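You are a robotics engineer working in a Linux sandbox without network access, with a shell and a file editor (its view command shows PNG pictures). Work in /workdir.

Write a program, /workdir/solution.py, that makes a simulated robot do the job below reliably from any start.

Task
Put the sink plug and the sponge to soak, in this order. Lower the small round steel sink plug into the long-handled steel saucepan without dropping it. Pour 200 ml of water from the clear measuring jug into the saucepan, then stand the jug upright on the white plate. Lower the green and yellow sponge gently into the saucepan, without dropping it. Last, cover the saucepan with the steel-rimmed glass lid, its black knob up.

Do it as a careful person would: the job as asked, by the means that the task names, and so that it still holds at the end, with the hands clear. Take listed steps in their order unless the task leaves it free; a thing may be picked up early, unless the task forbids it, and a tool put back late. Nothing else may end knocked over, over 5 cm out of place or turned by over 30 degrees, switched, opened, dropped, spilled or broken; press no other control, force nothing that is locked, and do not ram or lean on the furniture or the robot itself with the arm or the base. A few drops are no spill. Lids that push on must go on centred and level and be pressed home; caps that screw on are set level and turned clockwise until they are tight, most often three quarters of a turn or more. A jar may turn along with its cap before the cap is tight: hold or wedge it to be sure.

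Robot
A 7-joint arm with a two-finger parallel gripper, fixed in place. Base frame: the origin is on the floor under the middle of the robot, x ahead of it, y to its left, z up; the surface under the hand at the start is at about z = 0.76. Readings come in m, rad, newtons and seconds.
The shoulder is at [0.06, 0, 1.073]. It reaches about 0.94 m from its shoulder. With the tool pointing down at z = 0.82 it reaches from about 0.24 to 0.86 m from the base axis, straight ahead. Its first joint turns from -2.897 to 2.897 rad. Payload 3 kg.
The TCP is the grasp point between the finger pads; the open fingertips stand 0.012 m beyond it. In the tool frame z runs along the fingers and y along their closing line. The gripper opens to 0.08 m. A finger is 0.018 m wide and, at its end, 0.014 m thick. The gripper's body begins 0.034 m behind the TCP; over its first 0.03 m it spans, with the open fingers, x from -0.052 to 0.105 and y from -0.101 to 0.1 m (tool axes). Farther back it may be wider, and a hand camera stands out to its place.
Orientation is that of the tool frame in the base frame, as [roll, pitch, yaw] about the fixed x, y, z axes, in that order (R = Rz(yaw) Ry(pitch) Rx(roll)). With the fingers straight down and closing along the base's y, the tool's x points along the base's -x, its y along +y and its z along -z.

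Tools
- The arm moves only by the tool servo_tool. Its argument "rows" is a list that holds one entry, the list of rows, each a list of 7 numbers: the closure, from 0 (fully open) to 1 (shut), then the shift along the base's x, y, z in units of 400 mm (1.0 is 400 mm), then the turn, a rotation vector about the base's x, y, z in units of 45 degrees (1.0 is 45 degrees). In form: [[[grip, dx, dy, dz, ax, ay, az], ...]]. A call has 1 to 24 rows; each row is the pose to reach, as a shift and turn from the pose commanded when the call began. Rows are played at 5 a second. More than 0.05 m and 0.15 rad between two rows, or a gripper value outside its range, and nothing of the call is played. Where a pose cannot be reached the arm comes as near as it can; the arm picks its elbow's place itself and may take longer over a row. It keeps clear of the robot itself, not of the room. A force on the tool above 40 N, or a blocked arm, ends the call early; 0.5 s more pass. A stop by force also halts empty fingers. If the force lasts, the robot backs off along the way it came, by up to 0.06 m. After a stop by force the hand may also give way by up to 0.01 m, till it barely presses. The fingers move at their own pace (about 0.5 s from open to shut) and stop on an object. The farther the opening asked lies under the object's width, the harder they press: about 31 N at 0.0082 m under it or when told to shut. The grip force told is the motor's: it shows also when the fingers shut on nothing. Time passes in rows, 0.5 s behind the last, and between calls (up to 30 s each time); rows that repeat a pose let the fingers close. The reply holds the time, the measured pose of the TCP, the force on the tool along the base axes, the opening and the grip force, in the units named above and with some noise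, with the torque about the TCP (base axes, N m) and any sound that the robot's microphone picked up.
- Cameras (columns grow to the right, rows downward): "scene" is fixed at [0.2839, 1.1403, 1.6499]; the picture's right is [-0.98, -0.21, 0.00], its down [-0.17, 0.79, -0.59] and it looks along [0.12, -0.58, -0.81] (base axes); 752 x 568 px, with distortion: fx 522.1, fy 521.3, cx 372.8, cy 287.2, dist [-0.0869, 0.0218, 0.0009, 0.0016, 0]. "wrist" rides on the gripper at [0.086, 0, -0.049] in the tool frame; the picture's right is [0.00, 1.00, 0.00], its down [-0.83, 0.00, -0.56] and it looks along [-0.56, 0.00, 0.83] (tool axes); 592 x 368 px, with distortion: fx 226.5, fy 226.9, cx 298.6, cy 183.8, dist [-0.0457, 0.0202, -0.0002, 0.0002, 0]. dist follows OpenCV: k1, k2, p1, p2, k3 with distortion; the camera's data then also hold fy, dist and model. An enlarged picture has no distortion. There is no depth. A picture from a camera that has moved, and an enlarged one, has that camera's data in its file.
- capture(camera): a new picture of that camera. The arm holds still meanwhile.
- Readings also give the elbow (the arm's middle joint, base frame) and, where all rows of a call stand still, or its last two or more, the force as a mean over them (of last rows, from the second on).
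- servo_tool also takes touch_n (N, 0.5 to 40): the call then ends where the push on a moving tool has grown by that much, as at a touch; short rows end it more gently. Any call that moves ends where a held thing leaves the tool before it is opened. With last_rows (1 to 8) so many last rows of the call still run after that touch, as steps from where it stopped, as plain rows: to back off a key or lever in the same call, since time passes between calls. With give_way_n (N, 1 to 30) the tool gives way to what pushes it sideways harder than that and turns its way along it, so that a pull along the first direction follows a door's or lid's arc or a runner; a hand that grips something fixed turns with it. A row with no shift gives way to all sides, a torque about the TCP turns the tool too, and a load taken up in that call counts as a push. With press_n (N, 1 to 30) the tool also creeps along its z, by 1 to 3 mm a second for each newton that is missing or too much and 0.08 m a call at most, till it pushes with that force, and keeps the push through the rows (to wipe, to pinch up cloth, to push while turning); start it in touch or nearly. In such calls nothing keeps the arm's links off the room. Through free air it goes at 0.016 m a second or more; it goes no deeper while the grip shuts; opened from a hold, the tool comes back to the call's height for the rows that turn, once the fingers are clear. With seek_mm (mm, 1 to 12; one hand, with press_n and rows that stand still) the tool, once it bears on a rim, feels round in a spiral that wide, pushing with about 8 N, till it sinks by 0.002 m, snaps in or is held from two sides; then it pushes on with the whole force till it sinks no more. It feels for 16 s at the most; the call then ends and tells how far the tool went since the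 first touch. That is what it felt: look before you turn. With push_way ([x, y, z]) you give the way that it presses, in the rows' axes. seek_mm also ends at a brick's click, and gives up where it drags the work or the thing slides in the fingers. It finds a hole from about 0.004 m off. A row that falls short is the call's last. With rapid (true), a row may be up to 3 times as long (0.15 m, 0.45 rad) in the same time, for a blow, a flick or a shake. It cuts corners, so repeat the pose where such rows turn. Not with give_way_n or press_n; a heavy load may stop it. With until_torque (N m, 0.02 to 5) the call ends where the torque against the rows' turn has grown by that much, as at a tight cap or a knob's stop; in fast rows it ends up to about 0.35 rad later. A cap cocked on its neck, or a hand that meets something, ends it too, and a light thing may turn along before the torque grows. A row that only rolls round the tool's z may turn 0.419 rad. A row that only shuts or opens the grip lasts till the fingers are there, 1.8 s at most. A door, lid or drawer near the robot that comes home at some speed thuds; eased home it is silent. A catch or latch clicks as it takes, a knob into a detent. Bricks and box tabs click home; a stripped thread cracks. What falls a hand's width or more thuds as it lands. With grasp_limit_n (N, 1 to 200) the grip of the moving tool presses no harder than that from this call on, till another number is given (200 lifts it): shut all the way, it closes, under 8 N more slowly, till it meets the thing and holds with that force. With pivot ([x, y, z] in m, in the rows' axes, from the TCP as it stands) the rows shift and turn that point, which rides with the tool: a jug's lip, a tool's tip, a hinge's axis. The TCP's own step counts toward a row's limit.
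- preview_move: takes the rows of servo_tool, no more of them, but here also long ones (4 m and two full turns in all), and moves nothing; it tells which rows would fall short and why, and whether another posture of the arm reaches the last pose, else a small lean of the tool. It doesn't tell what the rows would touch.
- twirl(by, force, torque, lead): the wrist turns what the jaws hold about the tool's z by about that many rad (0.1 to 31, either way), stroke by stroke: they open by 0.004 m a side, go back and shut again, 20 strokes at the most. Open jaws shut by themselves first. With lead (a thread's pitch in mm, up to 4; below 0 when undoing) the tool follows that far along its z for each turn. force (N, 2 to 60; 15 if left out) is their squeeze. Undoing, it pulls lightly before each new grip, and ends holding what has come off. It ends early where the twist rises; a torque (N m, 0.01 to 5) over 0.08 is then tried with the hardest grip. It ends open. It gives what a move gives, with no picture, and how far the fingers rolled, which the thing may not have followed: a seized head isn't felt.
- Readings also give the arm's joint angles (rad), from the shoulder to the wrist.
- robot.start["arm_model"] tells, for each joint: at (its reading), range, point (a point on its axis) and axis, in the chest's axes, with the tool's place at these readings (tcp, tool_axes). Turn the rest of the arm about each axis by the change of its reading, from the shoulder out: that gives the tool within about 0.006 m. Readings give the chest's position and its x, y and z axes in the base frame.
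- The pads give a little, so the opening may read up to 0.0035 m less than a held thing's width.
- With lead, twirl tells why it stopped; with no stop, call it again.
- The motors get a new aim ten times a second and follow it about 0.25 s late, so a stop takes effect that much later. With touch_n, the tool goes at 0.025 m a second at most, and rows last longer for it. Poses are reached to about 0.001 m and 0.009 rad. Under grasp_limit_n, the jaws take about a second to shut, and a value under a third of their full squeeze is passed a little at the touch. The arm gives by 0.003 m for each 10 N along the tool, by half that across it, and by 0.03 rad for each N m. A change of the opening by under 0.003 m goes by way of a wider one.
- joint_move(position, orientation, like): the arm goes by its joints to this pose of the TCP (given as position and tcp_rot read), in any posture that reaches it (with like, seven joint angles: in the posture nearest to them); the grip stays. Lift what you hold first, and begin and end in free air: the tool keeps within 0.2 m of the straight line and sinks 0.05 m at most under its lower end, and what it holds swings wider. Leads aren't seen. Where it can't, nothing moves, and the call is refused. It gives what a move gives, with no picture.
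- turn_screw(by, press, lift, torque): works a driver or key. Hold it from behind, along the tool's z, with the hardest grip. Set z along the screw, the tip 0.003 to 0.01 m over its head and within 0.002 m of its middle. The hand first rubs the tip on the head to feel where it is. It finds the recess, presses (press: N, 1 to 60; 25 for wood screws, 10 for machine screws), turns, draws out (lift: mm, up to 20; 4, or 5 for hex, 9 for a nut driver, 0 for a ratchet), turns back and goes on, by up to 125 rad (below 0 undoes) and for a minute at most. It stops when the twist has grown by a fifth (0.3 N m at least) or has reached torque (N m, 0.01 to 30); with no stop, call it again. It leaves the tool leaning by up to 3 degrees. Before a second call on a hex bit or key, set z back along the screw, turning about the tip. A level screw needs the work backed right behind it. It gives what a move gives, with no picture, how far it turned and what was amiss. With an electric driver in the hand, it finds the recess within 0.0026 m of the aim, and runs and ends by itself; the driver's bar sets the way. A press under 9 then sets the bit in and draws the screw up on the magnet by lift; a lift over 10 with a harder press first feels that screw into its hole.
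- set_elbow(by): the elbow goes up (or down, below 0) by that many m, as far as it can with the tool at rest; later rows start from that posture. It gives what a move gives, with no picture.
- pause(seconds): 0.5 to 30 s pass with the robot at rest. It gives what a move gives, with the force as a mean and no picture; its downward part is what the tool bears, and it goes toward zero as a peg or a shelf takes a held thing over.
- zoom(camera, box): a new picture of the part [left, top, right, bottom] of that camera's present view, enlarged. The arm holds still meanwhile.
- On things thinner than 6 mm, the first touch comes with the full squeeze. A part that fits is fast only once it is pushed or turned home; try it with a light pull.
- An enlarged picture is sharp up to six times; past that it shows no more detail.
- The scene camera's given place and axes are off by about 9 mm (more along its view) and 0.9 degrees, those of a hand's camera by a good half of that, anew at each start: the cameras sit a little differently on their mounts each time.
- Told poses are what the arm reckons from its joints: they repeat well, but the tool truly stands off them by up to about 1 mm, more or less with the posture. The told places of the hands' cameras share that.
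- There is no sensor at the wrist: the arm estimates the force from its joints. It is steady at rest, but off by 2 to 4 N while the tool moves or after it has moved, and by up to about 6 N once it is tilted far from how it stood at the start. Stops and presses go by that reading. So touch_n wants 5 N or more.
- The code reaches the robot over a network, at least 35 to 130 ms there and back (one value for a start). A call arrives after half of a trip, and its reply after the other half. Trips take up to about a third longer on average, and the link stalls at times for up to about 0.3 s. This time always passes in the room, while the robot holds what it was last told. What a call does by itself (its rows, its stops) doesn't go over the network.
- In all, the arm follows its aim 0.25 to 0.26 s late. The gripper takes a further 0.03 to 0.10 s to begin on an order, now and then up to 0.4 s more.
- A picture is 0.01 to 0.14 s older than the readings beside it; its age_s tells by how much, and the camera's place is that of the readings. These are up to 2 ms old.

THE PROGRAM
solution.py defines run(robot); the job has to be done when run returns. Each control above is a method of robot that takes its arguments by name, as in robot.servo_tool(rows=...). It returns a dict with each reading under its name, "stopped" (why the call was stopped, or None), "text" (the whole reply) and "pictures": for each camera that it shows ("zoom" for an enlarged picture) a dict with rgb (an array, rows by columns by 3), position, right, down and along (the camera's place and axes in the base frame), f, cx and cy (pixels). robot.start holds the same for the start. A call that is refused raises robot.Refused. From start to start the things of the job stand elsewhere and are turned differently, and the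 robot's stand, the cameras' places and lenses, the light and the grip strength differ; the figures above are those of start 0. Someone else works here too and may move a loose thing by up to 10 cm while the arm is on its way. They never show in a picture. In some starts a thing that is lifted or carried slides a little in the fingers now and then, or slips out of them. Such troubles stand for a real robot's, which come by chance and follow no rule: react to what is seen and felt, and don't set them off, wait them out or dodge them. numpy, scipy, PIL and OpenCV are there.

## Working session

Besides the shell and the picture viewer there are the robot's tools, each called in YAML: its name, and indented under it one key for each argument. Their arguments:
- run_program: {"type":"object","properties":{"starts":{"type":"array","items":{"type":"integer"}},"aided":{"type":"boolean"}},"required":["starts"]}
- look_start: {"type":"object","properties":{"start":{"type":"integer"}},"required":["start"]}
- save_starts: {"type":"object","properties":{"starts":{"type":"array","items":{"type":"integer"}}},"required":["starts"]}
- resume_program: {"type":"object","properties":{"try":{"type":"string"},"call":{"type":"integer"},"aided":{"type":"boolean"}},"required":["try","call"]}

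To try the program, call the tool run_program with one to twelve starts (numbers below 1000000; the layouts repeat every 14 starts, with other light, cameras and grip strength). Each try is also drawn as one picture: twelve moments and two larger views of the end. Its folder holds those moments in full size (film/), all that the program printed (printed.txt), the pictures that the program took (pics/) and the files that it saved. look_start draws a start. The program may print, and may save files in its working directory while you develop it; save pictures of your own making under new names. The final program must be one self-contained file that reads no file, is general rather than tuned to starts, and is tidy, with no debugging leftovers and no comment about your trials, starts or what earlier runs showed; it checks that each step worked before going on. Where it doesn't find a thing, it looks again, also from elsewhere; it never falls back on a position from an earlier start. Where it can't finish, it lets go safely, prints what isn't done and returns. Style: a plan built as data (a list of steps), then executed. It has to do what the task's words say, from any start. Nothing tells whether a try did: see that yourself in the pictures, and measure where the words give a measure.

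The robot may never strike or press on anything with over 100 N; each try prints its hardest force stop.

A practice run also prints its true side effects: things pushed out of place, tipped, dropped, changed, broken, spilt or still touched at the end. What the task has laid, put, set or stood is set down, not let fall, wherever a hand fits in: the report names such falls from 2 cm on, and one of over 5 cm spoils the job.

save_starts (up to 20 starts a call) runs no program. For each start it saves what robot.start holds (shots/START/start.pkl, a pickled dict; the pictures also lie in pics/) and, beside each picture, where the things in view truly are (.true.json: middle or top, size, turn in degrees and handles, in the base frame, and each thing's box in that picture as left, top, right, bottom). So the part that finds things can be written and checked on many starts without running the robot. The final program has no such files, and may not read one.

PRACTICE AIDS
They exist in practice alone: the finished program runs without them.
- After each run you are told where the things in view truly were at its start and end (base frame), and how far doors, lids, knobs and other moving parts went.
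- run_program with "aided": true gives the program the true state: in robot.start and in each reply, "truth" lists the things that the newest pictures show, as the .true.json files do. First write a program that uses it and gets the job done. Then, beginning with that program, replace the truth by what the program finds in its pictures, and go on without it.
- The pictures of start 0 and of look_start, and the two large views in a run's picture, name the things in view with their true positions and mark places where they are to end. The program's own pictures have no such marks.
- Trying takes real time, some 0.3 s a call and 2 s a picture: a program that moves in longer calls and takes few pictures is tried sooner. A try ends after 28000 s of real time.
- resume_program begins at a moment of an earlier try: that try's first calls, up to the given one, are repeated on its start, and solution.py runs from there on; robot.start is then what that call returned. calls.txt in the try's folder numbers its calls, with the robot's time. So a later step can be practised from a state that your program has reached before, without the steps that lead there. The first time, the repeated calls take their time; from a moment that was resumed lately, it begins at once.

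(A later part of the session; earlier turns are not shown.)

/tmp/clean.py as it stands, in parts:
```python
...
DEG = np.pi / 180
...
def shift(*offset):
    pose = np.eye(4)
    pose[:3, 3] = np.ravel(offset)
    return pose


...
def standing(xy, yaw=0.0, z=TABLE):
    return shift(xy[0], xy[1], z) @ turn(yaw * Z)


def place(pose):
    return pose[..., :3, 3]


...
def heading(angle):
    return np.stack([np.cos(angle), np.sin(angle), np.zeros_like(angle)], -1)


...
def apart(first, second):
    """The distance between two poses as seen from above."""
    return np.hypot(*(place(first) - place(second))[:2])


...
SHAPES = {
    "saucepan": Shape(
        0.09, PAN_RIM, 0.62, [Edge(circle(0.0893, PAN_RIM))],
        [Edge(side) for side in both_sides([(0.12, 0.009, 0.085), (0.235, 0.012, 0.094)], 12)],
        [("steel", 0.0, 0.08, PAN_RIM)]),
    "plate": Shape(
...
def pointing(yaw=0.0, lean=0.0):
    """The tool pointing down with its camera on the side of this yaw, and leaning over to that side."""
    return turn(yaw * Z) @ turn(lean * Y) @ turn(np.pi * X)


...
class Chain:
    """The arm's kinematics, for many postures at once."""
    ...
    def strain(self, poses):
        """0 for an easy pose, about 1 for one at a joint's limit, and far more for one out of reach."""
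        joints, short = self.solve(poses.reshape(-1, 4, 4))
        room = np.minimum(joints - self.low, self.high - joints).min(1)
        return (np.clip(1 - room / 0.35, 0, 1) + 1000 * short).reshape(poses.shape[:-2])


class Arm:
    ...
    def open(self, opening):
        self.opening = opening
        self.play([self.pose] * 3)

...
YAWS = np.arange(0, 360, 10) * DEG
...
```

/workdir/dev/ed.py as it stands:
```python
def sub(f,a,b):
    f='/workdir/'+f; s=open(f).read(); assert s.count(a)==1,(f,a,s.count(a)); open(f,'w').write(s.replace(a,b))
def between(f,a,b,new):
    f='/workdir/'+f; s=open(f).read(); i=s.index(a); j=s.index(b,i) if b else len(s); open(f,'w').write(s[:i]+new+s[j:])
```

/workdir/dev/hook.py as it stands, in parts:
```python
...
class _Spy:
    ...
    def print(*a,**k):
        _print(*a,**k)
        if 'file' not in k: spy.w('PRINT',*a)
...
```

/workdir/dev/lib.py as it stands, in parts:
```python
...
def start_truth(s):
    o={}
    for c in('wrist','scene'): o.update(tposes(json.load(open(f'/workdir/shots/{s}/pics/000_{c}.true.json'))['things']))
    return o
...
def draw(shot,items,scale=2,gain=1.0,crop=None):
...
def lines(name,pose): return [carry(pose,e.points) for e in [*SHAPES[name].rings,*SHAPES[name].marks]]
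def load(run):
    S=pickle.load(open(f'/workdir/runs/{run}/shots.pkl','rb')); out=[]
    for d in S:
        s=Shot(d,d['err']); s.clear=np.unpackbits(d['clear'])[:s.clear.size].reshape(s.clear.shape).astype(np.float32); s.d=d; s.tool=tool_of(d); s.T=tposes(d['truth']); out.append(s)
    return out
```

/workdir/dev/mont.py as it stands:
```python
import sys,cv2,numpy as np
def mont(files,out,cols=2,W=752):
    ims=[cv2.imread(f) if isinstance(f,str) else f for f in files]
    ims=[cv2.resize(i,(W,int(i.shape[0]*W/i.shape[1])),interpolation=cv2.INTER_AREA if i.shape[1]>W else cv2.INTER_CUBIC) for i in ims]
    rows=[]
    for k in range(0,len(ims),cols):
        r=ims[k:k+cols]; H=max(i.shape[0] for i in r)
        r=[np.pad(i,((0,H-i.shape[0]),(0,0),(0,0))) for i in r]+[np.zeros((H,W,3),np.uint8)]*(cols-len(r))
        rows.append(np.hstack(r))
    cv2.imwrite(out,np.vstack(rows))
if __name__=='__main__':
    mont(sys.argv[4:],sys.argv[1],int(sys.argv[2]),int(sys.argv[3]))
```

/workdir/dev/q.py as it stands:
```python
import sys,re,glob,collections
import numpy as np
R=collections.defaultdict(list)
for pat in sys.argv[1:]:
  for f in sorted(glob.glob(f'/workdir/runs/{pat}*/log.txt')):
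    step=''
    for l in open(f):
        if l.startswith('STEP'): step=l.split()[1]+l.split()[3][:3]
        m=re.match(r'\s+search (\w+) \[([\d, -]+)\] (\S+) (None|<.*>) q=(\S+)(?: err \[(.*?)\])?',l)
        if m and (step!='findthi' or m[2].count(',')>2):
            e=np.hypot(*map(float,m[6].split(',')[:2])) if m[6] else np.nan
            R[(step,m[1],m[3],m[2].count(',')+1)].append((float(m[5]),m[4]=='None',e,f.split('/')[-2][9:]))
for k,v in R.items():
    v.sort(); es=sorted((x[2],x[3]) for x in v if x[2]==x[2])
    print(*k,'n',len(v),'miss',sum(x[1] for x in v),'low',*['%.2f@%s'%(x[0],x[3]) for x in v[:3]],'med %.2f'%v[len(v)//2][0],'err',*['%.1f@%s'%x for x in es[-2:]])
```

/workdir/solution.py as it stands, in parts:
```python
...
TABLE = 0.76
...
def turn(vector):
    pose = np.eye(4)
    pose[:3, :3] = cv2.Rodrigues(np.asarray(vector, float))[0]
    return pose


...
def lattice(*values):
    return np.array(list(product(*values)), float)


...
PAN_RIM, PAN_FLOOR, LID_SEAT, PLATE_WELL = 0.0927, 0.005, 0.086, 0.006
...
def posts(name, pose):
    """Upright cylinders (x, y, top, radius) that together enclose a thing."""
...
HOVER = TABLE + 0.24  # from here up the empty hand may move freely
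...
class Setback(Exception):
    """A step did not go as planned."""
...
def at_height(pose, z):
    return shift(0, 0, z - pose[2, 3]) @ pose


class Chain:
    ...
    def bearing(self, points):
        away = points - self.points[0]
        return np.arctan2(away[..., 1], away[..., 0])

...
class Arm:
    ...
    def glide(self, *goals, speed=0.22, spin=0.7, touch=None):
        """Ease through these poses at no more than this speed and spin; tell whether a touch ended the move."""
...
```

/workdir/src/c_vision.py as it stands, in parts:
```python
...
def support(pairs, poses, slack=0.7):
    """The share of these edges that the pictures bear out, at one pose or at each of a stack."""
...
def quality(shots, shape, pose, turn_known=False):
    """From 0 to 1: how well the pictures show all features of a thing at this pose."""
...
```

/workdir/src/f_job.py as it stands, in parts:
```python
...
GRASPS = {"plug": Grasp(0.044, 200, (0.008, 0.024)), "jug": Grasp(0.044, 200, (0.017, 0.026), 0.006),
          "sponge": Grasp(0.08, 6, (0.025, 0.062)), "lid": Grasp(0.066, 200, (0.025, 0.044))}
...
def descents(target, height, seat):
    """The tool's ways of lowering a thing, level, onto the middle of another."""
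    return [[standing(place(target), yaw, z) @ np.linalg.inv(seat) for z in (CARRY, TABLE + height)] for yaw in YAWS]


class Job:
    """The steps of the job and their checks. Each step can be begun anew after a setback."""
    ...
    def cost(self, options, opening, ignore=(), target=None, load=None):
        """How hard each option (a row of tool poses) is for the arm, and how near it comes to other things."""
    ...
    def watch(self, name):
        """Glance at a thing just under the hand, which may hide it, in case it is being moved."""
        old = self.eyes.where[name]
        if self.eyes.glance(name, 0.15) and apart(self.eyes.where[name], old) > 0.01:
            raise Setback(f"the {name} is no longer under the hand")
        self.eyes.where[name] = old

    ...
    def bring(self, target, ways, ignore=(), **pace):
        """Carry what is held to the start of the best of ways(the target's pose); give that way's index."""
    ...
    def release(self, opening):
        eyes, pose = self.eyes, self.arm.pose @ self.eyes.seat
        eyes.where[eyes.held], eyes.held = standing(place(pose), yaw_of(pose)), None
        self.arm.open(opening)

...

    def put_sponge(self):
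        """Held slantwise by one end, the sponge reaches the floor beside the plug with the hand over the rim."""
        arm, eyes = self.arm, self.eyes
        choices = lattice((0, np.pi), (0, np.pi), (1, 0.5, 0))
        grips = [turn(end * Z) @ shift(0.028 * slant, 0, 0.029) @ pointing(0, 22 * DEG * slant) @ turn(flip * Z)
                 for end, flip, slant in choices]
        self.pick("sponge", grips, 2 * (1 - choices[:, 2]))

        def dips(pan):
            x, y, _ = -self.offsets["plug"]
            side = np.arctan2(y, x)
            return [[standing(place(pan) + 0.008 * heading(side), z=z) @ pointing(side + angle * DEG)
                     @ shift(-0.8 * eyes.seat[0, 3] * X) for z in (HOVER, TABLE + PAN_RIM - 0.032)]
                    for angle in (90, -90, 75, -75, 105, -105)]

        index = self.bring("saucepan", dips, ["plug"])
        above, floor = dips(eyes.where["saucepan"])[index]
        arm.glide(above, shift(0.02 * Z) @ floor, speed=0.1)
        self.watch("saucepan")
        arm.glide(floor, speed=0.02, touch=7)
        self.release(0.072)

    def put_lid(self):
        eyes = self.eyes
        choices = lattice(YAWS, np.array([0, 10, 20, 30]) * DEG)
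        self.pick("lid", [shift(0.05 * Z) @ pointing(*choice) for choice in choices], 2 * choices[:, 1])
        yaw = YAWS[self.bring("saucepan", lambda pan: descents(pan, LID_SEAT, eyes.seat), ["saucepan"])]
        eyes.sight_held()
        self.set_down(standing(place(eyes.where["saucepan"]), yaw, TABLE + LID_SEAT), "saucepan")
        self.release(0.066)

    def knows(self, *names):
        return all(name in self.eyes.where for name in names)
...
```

View /workdir/view/a.png

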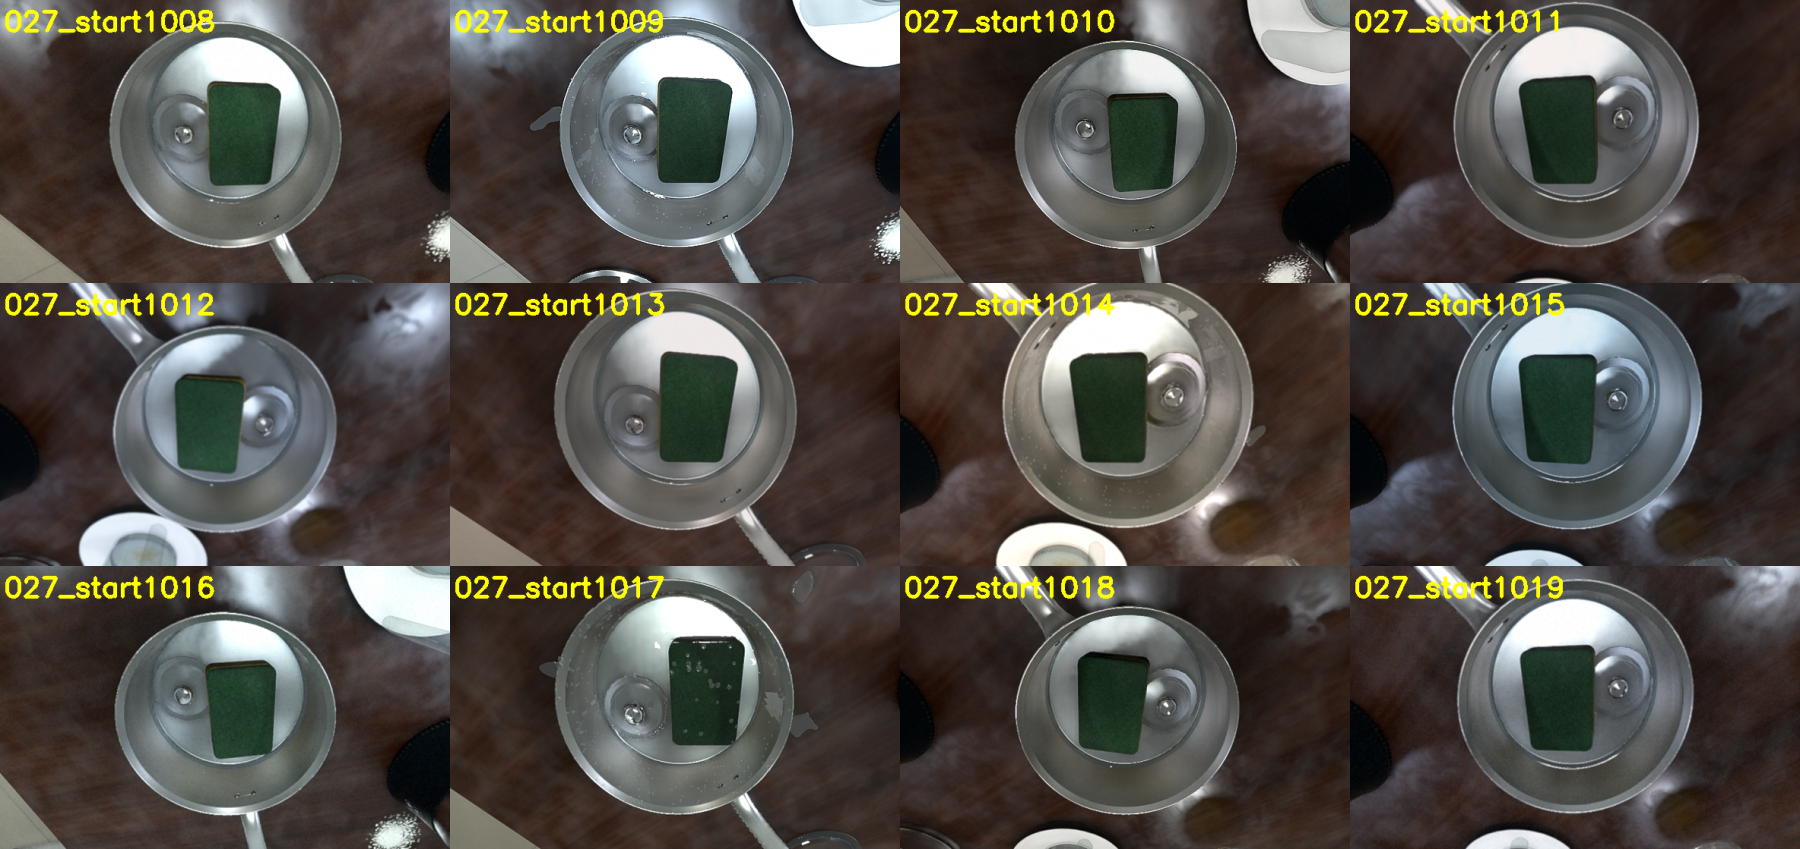

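```bash
cd /workdir/dev && cat > t43.py <<'EOF'
from lib import *
import os
for r in sorted(glob.glob('/workdir/runs/023_*')+glob.glob('/workdir/runs/025_*')):
    S=pickle.load(open(r+'/shots.pkl','rb'))
    d=[d for d in S if d['held']=='sponge'][-1]; t=[t for t in d['truth'] if t['name']=='plug'][0]
    print(r[-2:],'%.1f %.0f'%(1000*np.hypot(*(place(d['where']['plug'])-t['centre'])[:2]),1000*apart(d['where']['plug'],d['where']['saucepan'])),'%.3f'%d['seat'][0,3],end=' | ')
EOF
python t43.py; cat > t44.py <<'EOF'
from lib import *
st=pickle.load(open('/workdir/shots/11/start.pkl','rb')); ch=Chain(st)
for r in(.86,.88,.9,.92,.94,.96,.98):
    p=standing(ch.points[0]+r*heading(.48))
    print(r,*['%d:%.1f'%(l,ch.strain(np.array([[p@shift(.05*Z)@pointing(y,l*DEG),p@shift(.24*Z)@pointing(y,l*DEG)] for y in YAWS])).max(1).min()) for l in(20,30,40,50,60,-20,-30,-40,-50,-60)])
print(ch.low,ch.high,st['arm_model']['range'][3])
EOF
echo; python t44.py
```

```text
33 1.2 46 0.015 | 38 1.9 44 -0.015 | 41 0.7 44 0.016 | 42 1.9 45 0.016 | 43 0.7 46 0.014 | 44 0.7 44 -0.015 | 45 1.2 46 0.015 | 46 0.9 44 -0.016 | 47 0.7 45 0.015 | 48 1.6 44 0.015 | 49 0.1 45 0.015 | 50 1.4 45 -0.015 | 63 3.5 44 0.015 | 64 0.5 45 -0.015 | 65 2.3 47 0.016 | 66 2.1 46 -0.015 | 67 1.2 45 0.016 | 68 1.4 45 0.015 | 
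0.86 20:0.9 30:0.0 40:0.0 50:0.0 60:0.0 -20:0.9 -30:0.0 -40:0.0 -50:0.0 -60:0.0
0.88 20:17.3 30:0.8 40:0.2 50:0.1 60:0.2 -20:17.3 -30:0.8 -40:0.2 -50:0.1 -60:0.3
0.9 20:35.3 30:16.5 40:3.6 50:0.8 60:1.0 -20:35.4 -30:16.5 -40:3.6 -50:0.8 -60:1.1
0.92 20:53.5 30:35.2 40:22.8 50:17.7 60:17.8 -20:53.5 -30:35.3 -40:22.8 -50:17.8 -60:17.8
0.94 20:71.7 30:54.0 40:42.0 50:37.0 60:37.1 -20:71.8 -30:54.1 -40:42.0 -50:37.0 -60:37.2
0.96 20:90.0 30:72.9 40:61.3 50:56.6 60:56.5 -20:90.1 -30:73.0 -40:61.3 -50:56.6 -60:56.5
0.98 20:108.4 30:91.8 40:80.5 50:76.0 60:75.8 -20:108.5 -30:91.9 -40:80.6 -50:76.1 -60:75.8
[-2.8  -1.67 -2.8   0.68 -2.8  -0.52 -3.59] [2.8  1.67 2.8  2.98 2.8  3.06 2.02] [0.10472, 3.03687]
```

```bash
cd /workdir/dev && python - <<'EOF'
from ed import *
between('src/f_job.py','    def put_sponge(self):','        yaw = YAWS[self.bring("saucepan", lambda pan: descents(pan, LID_SEAT','''    def put_sponge(self):
        """The hand stays over the rim, so the sponge is laid aslant, one end in the water and one on the plug."""
        arm, eyes = self.arm, self.eyes
        side = np.arctan2(self.offsets["plug"][1], self.offsets["plug"][0])

        def dips(pan, flip):
            return [[standing(place(pan) + self.offsets["plug"], side + angle * DEG, z) @ shift(-0.017 * X)
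                     @ pointing(flip) for z in (HOVER, TABLE + PAN_RIM - 0.032)] for angle in (0, 6, -6)]

        awkward = {flip: self.cost(dips(eyes.where["saucepan"], flip), 0.07, ["plug", "sponge"], "saucepan").min()
                   for flip in (0, np.pi)}
        choices = lattice((0, np.pi), awkward, (1, 0.5, 0))
        grips = [turn(end * Z) @ shift(0.028 * slant, 0, 0.029) @ pointing(0, 22 * DEG * slant) @ turn(flip * Z)
                 for end, flip, slant in choices]
        self.pick("sponge", grips, [awkward[flip] + 2 * (1 - slant) for _, flip, slant in choices])
        flips = [flip for flip in awkward if eyes.seat[0, 3] * np.cos(flip) < 0.005]

        def ways(pan):
            return [way for flip in flips for way in dips(pan, flip)]

        index = self.bring("saucepan", ways, ["plug"])
        above, floor = ways(eyes.where["saucepan"])[index]
        arm.glide(above, shift(0.02 * Z) @ floor, speed=0.1)
        self.watch("saucepan")
        arm.glide(floor, speed=0.02, touch=7)
        self.release(0.072)

    def put_lid(self):
        eyes = self.eyes
        choices = lattice(YAWS, np.array([0, 10, 20, 30, -40, -50]) * DEG)
        self.pick("lid", [shift(0.05 * Z) @ pointing(*choice) for choice in choices], 2 * abs(choices[:, 1]))
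''')
EOF
cat > t45.py <<'EOF'
from lib import *
from multiprocessing import Pool
from types import SimpleNamespace as NS
cv2.setNumThreads(1)
def one(s):
    r=NS(start=pickle.load(open(f'/workdir/shots/{s}/start.pkl','rb'))); job=Job(r); T=start_truth(s); rng=np.random.default_rng(s); out=[]
    T.setdefault('jar',T['saucepan']@shift(-.345,.015,0))
    for name in('plug','lid','sponge','jug'):
        n=0
        while n<(24 if name in('plug','lid') else 10):
            p=shift(rng.uniform(.04,.1)*heading(rng.uniform(0,7)))@T[name]; a=posts(name,p); b=np.concatenate([posts(k,v) for k,v in T.items() if k!=name])
            room=(np.linalg.norm(a[:,None,:2]-b[:,:2],axis=2)-a[:,None,3]-b[:,3]).min()
            if room<.005: continue
            n+=1; job.eyes.where={**T,name:p}; job.offsets['plug']=.045*heading(job.arm.chain.bearing(place(T['saucepan']))+np.pi)
            def pick(nm,grips,dis):
                o=[[p@g,at_height(p@g,HOVER)] for g in grips]; c=job.cost(o,GRASPS[nm].opening,[nm])+dis
                out.append((name,s,c.min(),room,apart(p,shift(job.arm.chain.points[0])))); raise Setback()
            job.pick=pick
            try: {'plug':job.put_plug,'lid':job.put_lid,'sponge':job.put_sponge,'jug':job.take_jug}[name]()
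            except Setback: pass
    return out
if __name__=='__main__':
    R=sum(Pool(2).map(one,range(14)),[])
    for name in('plug','lid','sponge','jug'):
        A=[r for r in R if r[0]==name]; print(name,len(A),'>4:',sum(r[2]>4 for r in A),*['%d:c%.0f room%.3f r%.3f;'%r[1:] for r in A if r[2]>7.7])
EOF
time python t45.py; cd ..; grep -h "MOVED saucepan lid\|MOVED plug" runs/01[6-9]*/log.txt runs/02[3-5]*/log.txt | awk '$0~/0.789\].*->.*0.789\]/' | cut -c1-90 | head -12; cat src/*.py dev/hook.py > solution.py; tail -22 runs/027_start1019/calls.txt | tr '\n' ';'
```

```text
plug 336 >4: 10
lid 336 >4: 11 2:c33 room0.182 r0.935; 2:c33 room0.214 r0.934; 2:c11 room0.197 r0.911; 2:c23 room0.205 r0.923; 2:c31 room0.228 r0.932; 10:c22 room0.230 r0.922; 10:c11 room0.228 r0.912; 11:c33 room0.216 r0.934; 11:c26 room0.204 r0.926;
sponge 140 >4: 102 1:c8 room0.050 r0.428; 1:c8 room0.032 r0.542; 1:c9 room0.009 r0.556; 1:c8 room0.046 r0.443; 1:c8 room0.014 r0.554; 2:c8 room0.033 r0.462; 2:c9 room0.025 r0.443; 2:c9 room0.027 r0.443; 2:c8 room0.042 r0.452; 2:c8 room0.061 r0.304; 2:c9 room0.022 r0.442; 2:c8 room0.044 r0.426; 2:c8 room0.057 r0.419; 3:c11 room0.045 r0.514; 6:c9 room0.006 r0.543; 6:c33 room0.024 r0.512; 6:c8 room0.063 r0.418; 6:c29 room0.038 r0.493; 7:c22 room0.023 r0.494; 9:c9 room0.023 r0.451; 9:c8 room0.110 r0.397; 9:c9 room0.141 r0.298; 9:c8 room0.116 r0.397; 9:c9 room0.098 r0.342; 9:c9 room0.132 r0.310; 9:c9 room0.154 r0.331; 9:c9 room0.108 r0.327; 9:c8 room0.038 r0.394; 9:c11 room0.006 r0.423; 11:c37 room0.030 r0.453; 11:c37 room0.008 r0.485; 11:c33 room0.019 r0.468; 12:c8 room0.069 r0.489;
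jug 140 >4: 2 0:c16 room0.099 r0.374;
MOVED saucepan lid [0.815, -0.276, 0.789] -41.0 -> [0.794, -0.215, 0.789] -42.0 0
MOVED saucepan lid [0.794, -0.215, 0.789] -42.0 -> [0.786, -0.192, 0.789] -41.0 0
88 148.0 s capture;89 150.4 s servo_tool;90 155.4 s servo_tool;91 158.2 s servo_tool;92 161.8 s servo_tool;93 162.0 s capture;94 162.1 s capture;95 165.7 s servo_tool;96 165.8 s capture;97 165.9 s capture;98 168.7 s servo_tool;99 170.1 s servo_tool;100 173.2 s servo_tool;101 173.3 s zoom;102 176.0 s joint_move;103 176.1 s capture;104 176.2 s capture;105 179.0 s servo_tool;106 179.1 s capture;107 179.3 s capture;108 182.1 s servo_tool;109 184.5 s servo_tool;
real	1m1.078s
user	1m44.638s
sys	0m0.296s
```

run_program:
  starts: [1019,1017,1008]
  aided: true

```text
start 1019: the program ran to its end; ended at 187 s after 111 calls; force stops 0; side effects: none; picture: runs/028_start1019/film.png
truly, at the start (base frame, m): plug middle [0.412, 0.291, 0.773], turned -8.0 degrees; saucepan middle [0.483, 0.55, 0.809], turned 0.0 degrees; measuring jug middle [0.225, 0.57, 0.832], turned 0.0 degrees; side plate middle [0.25, 0.79, 0.77], turned 0.0 degrees; sponge middle [0.076, 0.395, 0.776]; saucepan lid middle [0.821, 0.361, 0.789], turned -80.0 degrees
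truly, at the end (base frame, m): saucepan middle [0.483, 0.55, 0.809], turned 0.0 degrees; measuring jug middle [0.258, 0.779, 0.839], turned -50.0 degrees; side plate middle [0.25, 0.79, 0.77], turned 0.0 degrees; sponge middle [0.401, 0.543, 0.797]; saucepan lid middle [0.904, 0.38, 0.789], turned -82.0 degrees; dial middle [0.925, 0.57, 0.808], turned to 0.0 degrees (shut 0.0, open 355.0); big grinder jar lid middle [0.746, 0.571, 0.78], turned 20.0 degrees; kitchen timer middle [0.925, 0.57, 0.777], turned -10.0 degrees; small grinder jar lid middle [1.094, 0.62, 0.884], turned 35.0 degrees; mixer speed dial middle [0.856, 0.712, 0.832], turned to 0.0 degrees (shut 0.0, open 120.0)
truly, parts that move: dial turns from 0 (shut) to 355 (open) degrees: 0 at the start, 0 to 0 on the way, 0 at the end; mixer speed dial turns from 0 (shut) to 120 (open) degrees: 0 at the start, 0 to 0 on the way, 0 at the end; mixer pulse button slides from 0 (shut) to 4 (open) mm: -0 at the start, -0 to -0 on the way, -0 at the end
The jug holds about 300 ml.
Poured about 200 ml.
Setback in 'cover the saucepan with the lid': the lid is not where the hand went.
Setback in 'cover the saucepan with the lid': there is no safe way for the hand.
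Setback in 'cover the saucepan with the lid': there is no safe way for the hand.
Setback in 'cover the saucepan with the lid': there is no safe way for the hand.
Setback in 'cover the saucepan with the lid': there is no safe way for the hand.
Setback in 'cover the saucepan with the lid': there is no safe way for the hand.
Setback in 'cover the saucepan with the lid': there is no safe way for the hand.
Setback in 'cover the saucepan with the lid': there is no safe way for the hand.
Not done: cover the saucepan with the lid

start 1017: the program ran to its end; ended at 204 s after 127 calls; force stops 0; side effects: none; picture: runs/028_start1017/film.png
truly, at the start (base frame, m): plug middle [0.546, -0.065, 0.773], turned -149.0 degrees; saucepan middle [0.801, 0.047, 0.809], turned -45.0 degrees; measuring jug middle [0.633, 0.244, 0.832], turned -45.0 degrees; side plate middle [0.783, 0.359, 0.77], turned -41.0 degrees; sponge middle [0.433, 0.071, 0.776]; saucepan lid middle [0.815, -0.276, 0.789], turned -41.0 degrees
truly, at the end (base frame, m): plug middle [0.7, 0.089, 0.778], turned -124.0 degrees; saucepan middle [0.802, 0.047, 0.809], turned -45.0 degrees; measuring jug middle [0.781, 0.343, 0.839], turned -99.0 degrees; side plate middle [0.783, 0.359, 0.77], turned -41.0 degrees; sponge middle [0.738, 0.099, 0.797]; saucepan lid middle [0.744, 0.106, 0.876], turned -17.0 degrees; storage jar lid middle [0.509, 0.361, 0.894], turned -33.0 degrees; big grinder jar middle [1.044, 0.158, 0.833], turned -45.0 degrees; storage jar middle [0.509, 0.361, 0.829], turned -33.0 degrees
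truly, parts that move: dial turns from 0 (shut) to 355 (open) degrees: 0 at the start, 0 to 0 on the way, 0 at the end; mixer speed dial turns from 0 (shut) to 120 (open) degrees: 0 at the start, 0 to 0 on the way, 0 at the end
The jug holds about 302 ml.
Poured about 199 ml.
All steps are done.

start 1008: the program ran to its end; ended at 254 s after 168 calls; force stops 0; side effects: none; picture: runs/028_start1008/film.png
truly, at the start (base frame, m): plug middle [0.554, 0.335, 0.773], turned -164.0 degrees; saucepan middle [0.483, 0.6, 0.809], turned 0.0 degrees; measuring jug middle [0.171, 0.427, 0.832], turned 133.0 degrees; side plate middle [0.25, 0.84, 0.77], turned 0.0 degrees; sponge middle [0.443, 0.371, 0.776]; saucepan lid middle [0.753, 0.366, 0.789], turned -99.0 degrees; storage jar lid middle [0.055, 0.615, 0.894], turned 12.0 degrees
truly, at the end (base frame, m): saucepan middle [0.483, 0.6, 0.809], turned 0.0 degrees; measuring jug middle [0.251, 0.823, 0.839], turned -91.0 degrees; side plate middle [0.25, 0.84, 0.77], turned 0.0 degrees; sponge middle [0.399, 0.59, 0.798]; saucepan lid middle [0.401, 0.601, 0.876], turned -66.0 degrees; storage jar lid middle [0.055, 0.615, 0.894], turned 12.0 degrees; big grinder jar middle [0.577, 0.85, 0.833], turned 0.0 degrees; storage jar middle [0.055, 0.615, 0.829], turned 12.0 degrees
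truly, parts that move: kitchen scale tare button slides from 0 (shut) to 2 (open) mm: -0 at the start, -0 to -0 on the way, -0 at the end; dial turns from 0 (shut) to 355 (open) degrees: 0 at the start, 0 to 0 on the way, 0 at the end; mixer speed dial turns from 0 (shut) to 120 (open) degrees: 0 at the start, 0 to 0 on the way, 0 at the end; mixer pulse button slides from 0 (shut) to 4 (open) mm: -0 at the start, -0 to -0 on the way, -0 at the end
The jug holds about 301 ml.
Setback in 'pour 200 ml into the saucepan': the saucepan is not to be seen.
Poured about 200 ml.
Setback in 'cover the saucepan with the lid': the lid is not where the hand went.
Setback in 'cover the saucepan with the lid': the lid is not where the hand went.
All steps are done.
```

```bash
cd /workdir && for s in 1019 1017 1008; do grep -A45 "STEP lower the sponge" runs/028_start$s/log.txt | grep "choose\|PLACED" | head -3 | cut -c1-130; done; grep -B48 "saucepan is not to be seen" runs/028_start1008/log.txt | grep "search\|choose" | cut -c1-110; grep -A14 "saucepan is not to be seen" runs/028_start1008/log.txt | grep "search\|choose" | cut -c1-130
```

```text
choose (., .) -> 3 cost 0.54 twist 98 [501s]
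choose (., .) -> 2 cost 0.00 twist 179 [537s]
   search spongePLACED [55] 0.05 <[0.3994, 0.5386, 0.765] yaw -123.1 tilt 0.0> q=0.97 err [-1.6, -4.4, -16.0] true yaw None tilt N
choose (., .) -> 3 cost 0.22 twist 52 [473s]
choose (., .) -> 2 cost 0.22 twist 190 [507s]
   search spongePLACED [55] 0.05 <[0.7324, 0.0976, 0.765] yaw -162.4 tilt 0.0> q=0.97 err [-5.6, -1.4, -16.0] true yaw None tilt N
choose (., .) -> 3 cost 0.00 twist -25 [604s]
choose (., .) -> 2 cost 0.00 twist 175 [634s]
   search spongePLACED [72] 0.05 <[0.3964, 0.5854, 0.765] yaw -124.7 tilt 0.0> q=0.97 err [-2.6, -4.6, -17.0] true yaw None tilt N
   search jug [17, 18] 0.05 <[0.1816, 0.4142, 0.76] yaw 132.1 tilt 0.0> q=0.57 err [0.4, -1.4, 0.5] true yaw 1
   search jug [19, 20] 0.15 <[0.1824, 0.4128, 0.76] yaw 131.6 tilt 0.0> q=0.36 err [1.3, -2.8, 0.5] true yaw 1
choose (., .) -> 32 cost 0.00 twist 93 [128s]
   search saucepan [23, 24] 0.05 None q=0.52 
   search saucepan [23] 0.05 None q=0.43 
   search saucepan [24] 0.05 None q=0.25 
   search saucepan [25, 26] 0.0 None q=0.60 
   search saucepan [25, 26] 0.0 None q=0.60 
   search saucepan [27, 28] 0.0 None q=0.62 
   search saucepan [27, 28] 0.0 None q=0.62 
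   search saucepan [29, 30] 0.0 None q=0.57 
   search saucepan [29, 30] 0.0 None q=0.57 
choose (., .) -> 32 cost 0.00 twist 93 [179s]
   search saucepan [33, 34] 0.05 None q=0.54 
   search saucepan [33] 0.05 None q=0.51 
```

```bash
cd /workdir && grep "^survey" runs/028_start1008/log.txt | cut -c1-200; python dev/q.py 028_start1008 | cut -d' ' -f1-12 | tr '\n' ';' | sed 's/@1008//g'; cd dev; cat > w.py <<'EOF'
from lib import *
S=load(sys.argv[1]); ims=[]
for i in sys.argv[5:]:
    s=S[int(i)]; n=sys.argv[2]; p=s.d['where'][n]; sh=SHAPES[n]
    im=draw(s,lines(n,p),1); cv2.putText(im,f"{i} r{support(product([s],sh.rings),p):.2f} q{quality([s],sh,p,True):.2f}",(5,18),0,.6,(0,255,255),2); ims.append(im)
mont(ims,'/workdir/view/a.png',int(sys.argv[3]),int(sys.argv[4]))
EOF
rm -f ../view/a.png; python w.py 028_start1008 saucepan 2 600 23 24 27 28
```

```text
survey () -> None {'wrist': [2.1, -2.2, -7.5, -2.1, 15.6, 5.3], 'scene': [-2.0, 0.5, 17.2, -9.9, -0.6, -19.2]}saucepan err [0.0, -0.7, -0.5] true yaw 0.0 tilt 0 plate err [-0.5, -2.1, 0.0] true yaw 0.
findthi saucepan 0.0 5 n 1 miss 0 low 0.83 med 0.83;findthi plate 0.0 5 n 1 miss 0 low 0.82 med 0.82;findthi lid 0.0 5 n 1 miss 0 low 0.89 med 0.89;findthi plug 0.0 5 n 1 miss 0 low 0.83 med 0.83;findthi sponge 0.0 5 n 1 miss 0 low 0.85 med 0.85;findthi jug 0.0 5 n 1 miss 0 low 0.61 med 0.61;findthi jar 0.0 5 n 1 miss 0 low 0.92 med 0.92;findthi grinder 0.0 5 n 1 miss 0 low 0.83 med 0.83;lowerplu plug 0.05 2 n 1 miss 1 low 0.58 med 0.58;lowerplu plug 0.05 1 n 1 miss 0 low 0.73 med 0.73;lowerplu plug 0.15 2 n 1 miss 1 low 0.60 med 0.60;lowerplu plug 0.15 1 n 1 miss 0 low 0.94 med 0.94;lowerplu saucepan 0.05 2 n 1 miss 0 low 0.58 med 0.58;lowerplu saucepan 0.15 2 n 1 miss 0 low 0.62 med 0.62;lowerplu plugPLACED 0.05 1 n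 1 miss 0 low 0.84 med 0.84;readjug jug 0.05 2 n 1 miss 0 low 0.57 med 0.57;pourml jug 0.05 2 n 1 miss 0 low 0.57 med 0.57;pourml jug 0.15 2 n 1 miss 0 low 0.36 med 0.36;pourml saucepan 0.05 2 n 2 miss 2 low 0.52 0.54 med;pourml saucepan 0.05 1 n 4 miss 4 low 0.25 0.25 0.43;pourml saucepan 0.0 2 n 9 miss 8 low 0.57 0.57 0.60;pourml saucepan 0.15 2 n 1 miss 1 low 0.36 med 0.36;pourml saucepan 0.15 1 n 2 miss 2 low 0.22 0.24 med;standjug plate 0.05 2 n 1 miss 1 low 0.56 med 0.56;standjug plate 0.05 1 n 1 miss 0 low 0.76 med 0.76;standjug plate 0.15 2 n 1 miss 0 low 0.59 med 0.59;standjug jugPLACED 0.05 1 n 1 miss 0 low 0.61 med 0.61;lowerspo sponge 0.05 2 n 1 miss 0 low 0.76 med 0.76;lowerspo sponge 0.15 2 n 1 miss 0 low 0.76 med 0.76;lowerspo saucepan 0.05 2 n 1 miss 1 low 0.45 med 0.45;lowerspo saucepan 0.05 1 n 1 miss 0 low 0.94 med 0.94;lowerspo saucepan 0.15 2 n 1 miss 1 low 0.43 med 0.43;lowerspo saucepan 0.15 1 n 2 miss 2 low 0.11 0.30 med;lowerspo spongePLACED 0.05 1 n 1 miss 0 low 0.97 med 0.97;coversau lid 0.05 2 n 3 miss 0 low 0.85 0.89 0.90;coversau lid 0.15 2 n 2 miss 0 low 0.73 0.80 med;coversau saucepan 0.05 2 n 1 miss 1 low 0.51 med 0.51;coversau saucepan 0.05 1 n 1 miss 0 low 0.85 med 0.85;coversau saucepan 0.15 2 n 1 miss 0 low 0.56 med 0.56;coversau lidPLACED 0.05 1 n 1 miss 0 low 0.54 med 0.54;
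```

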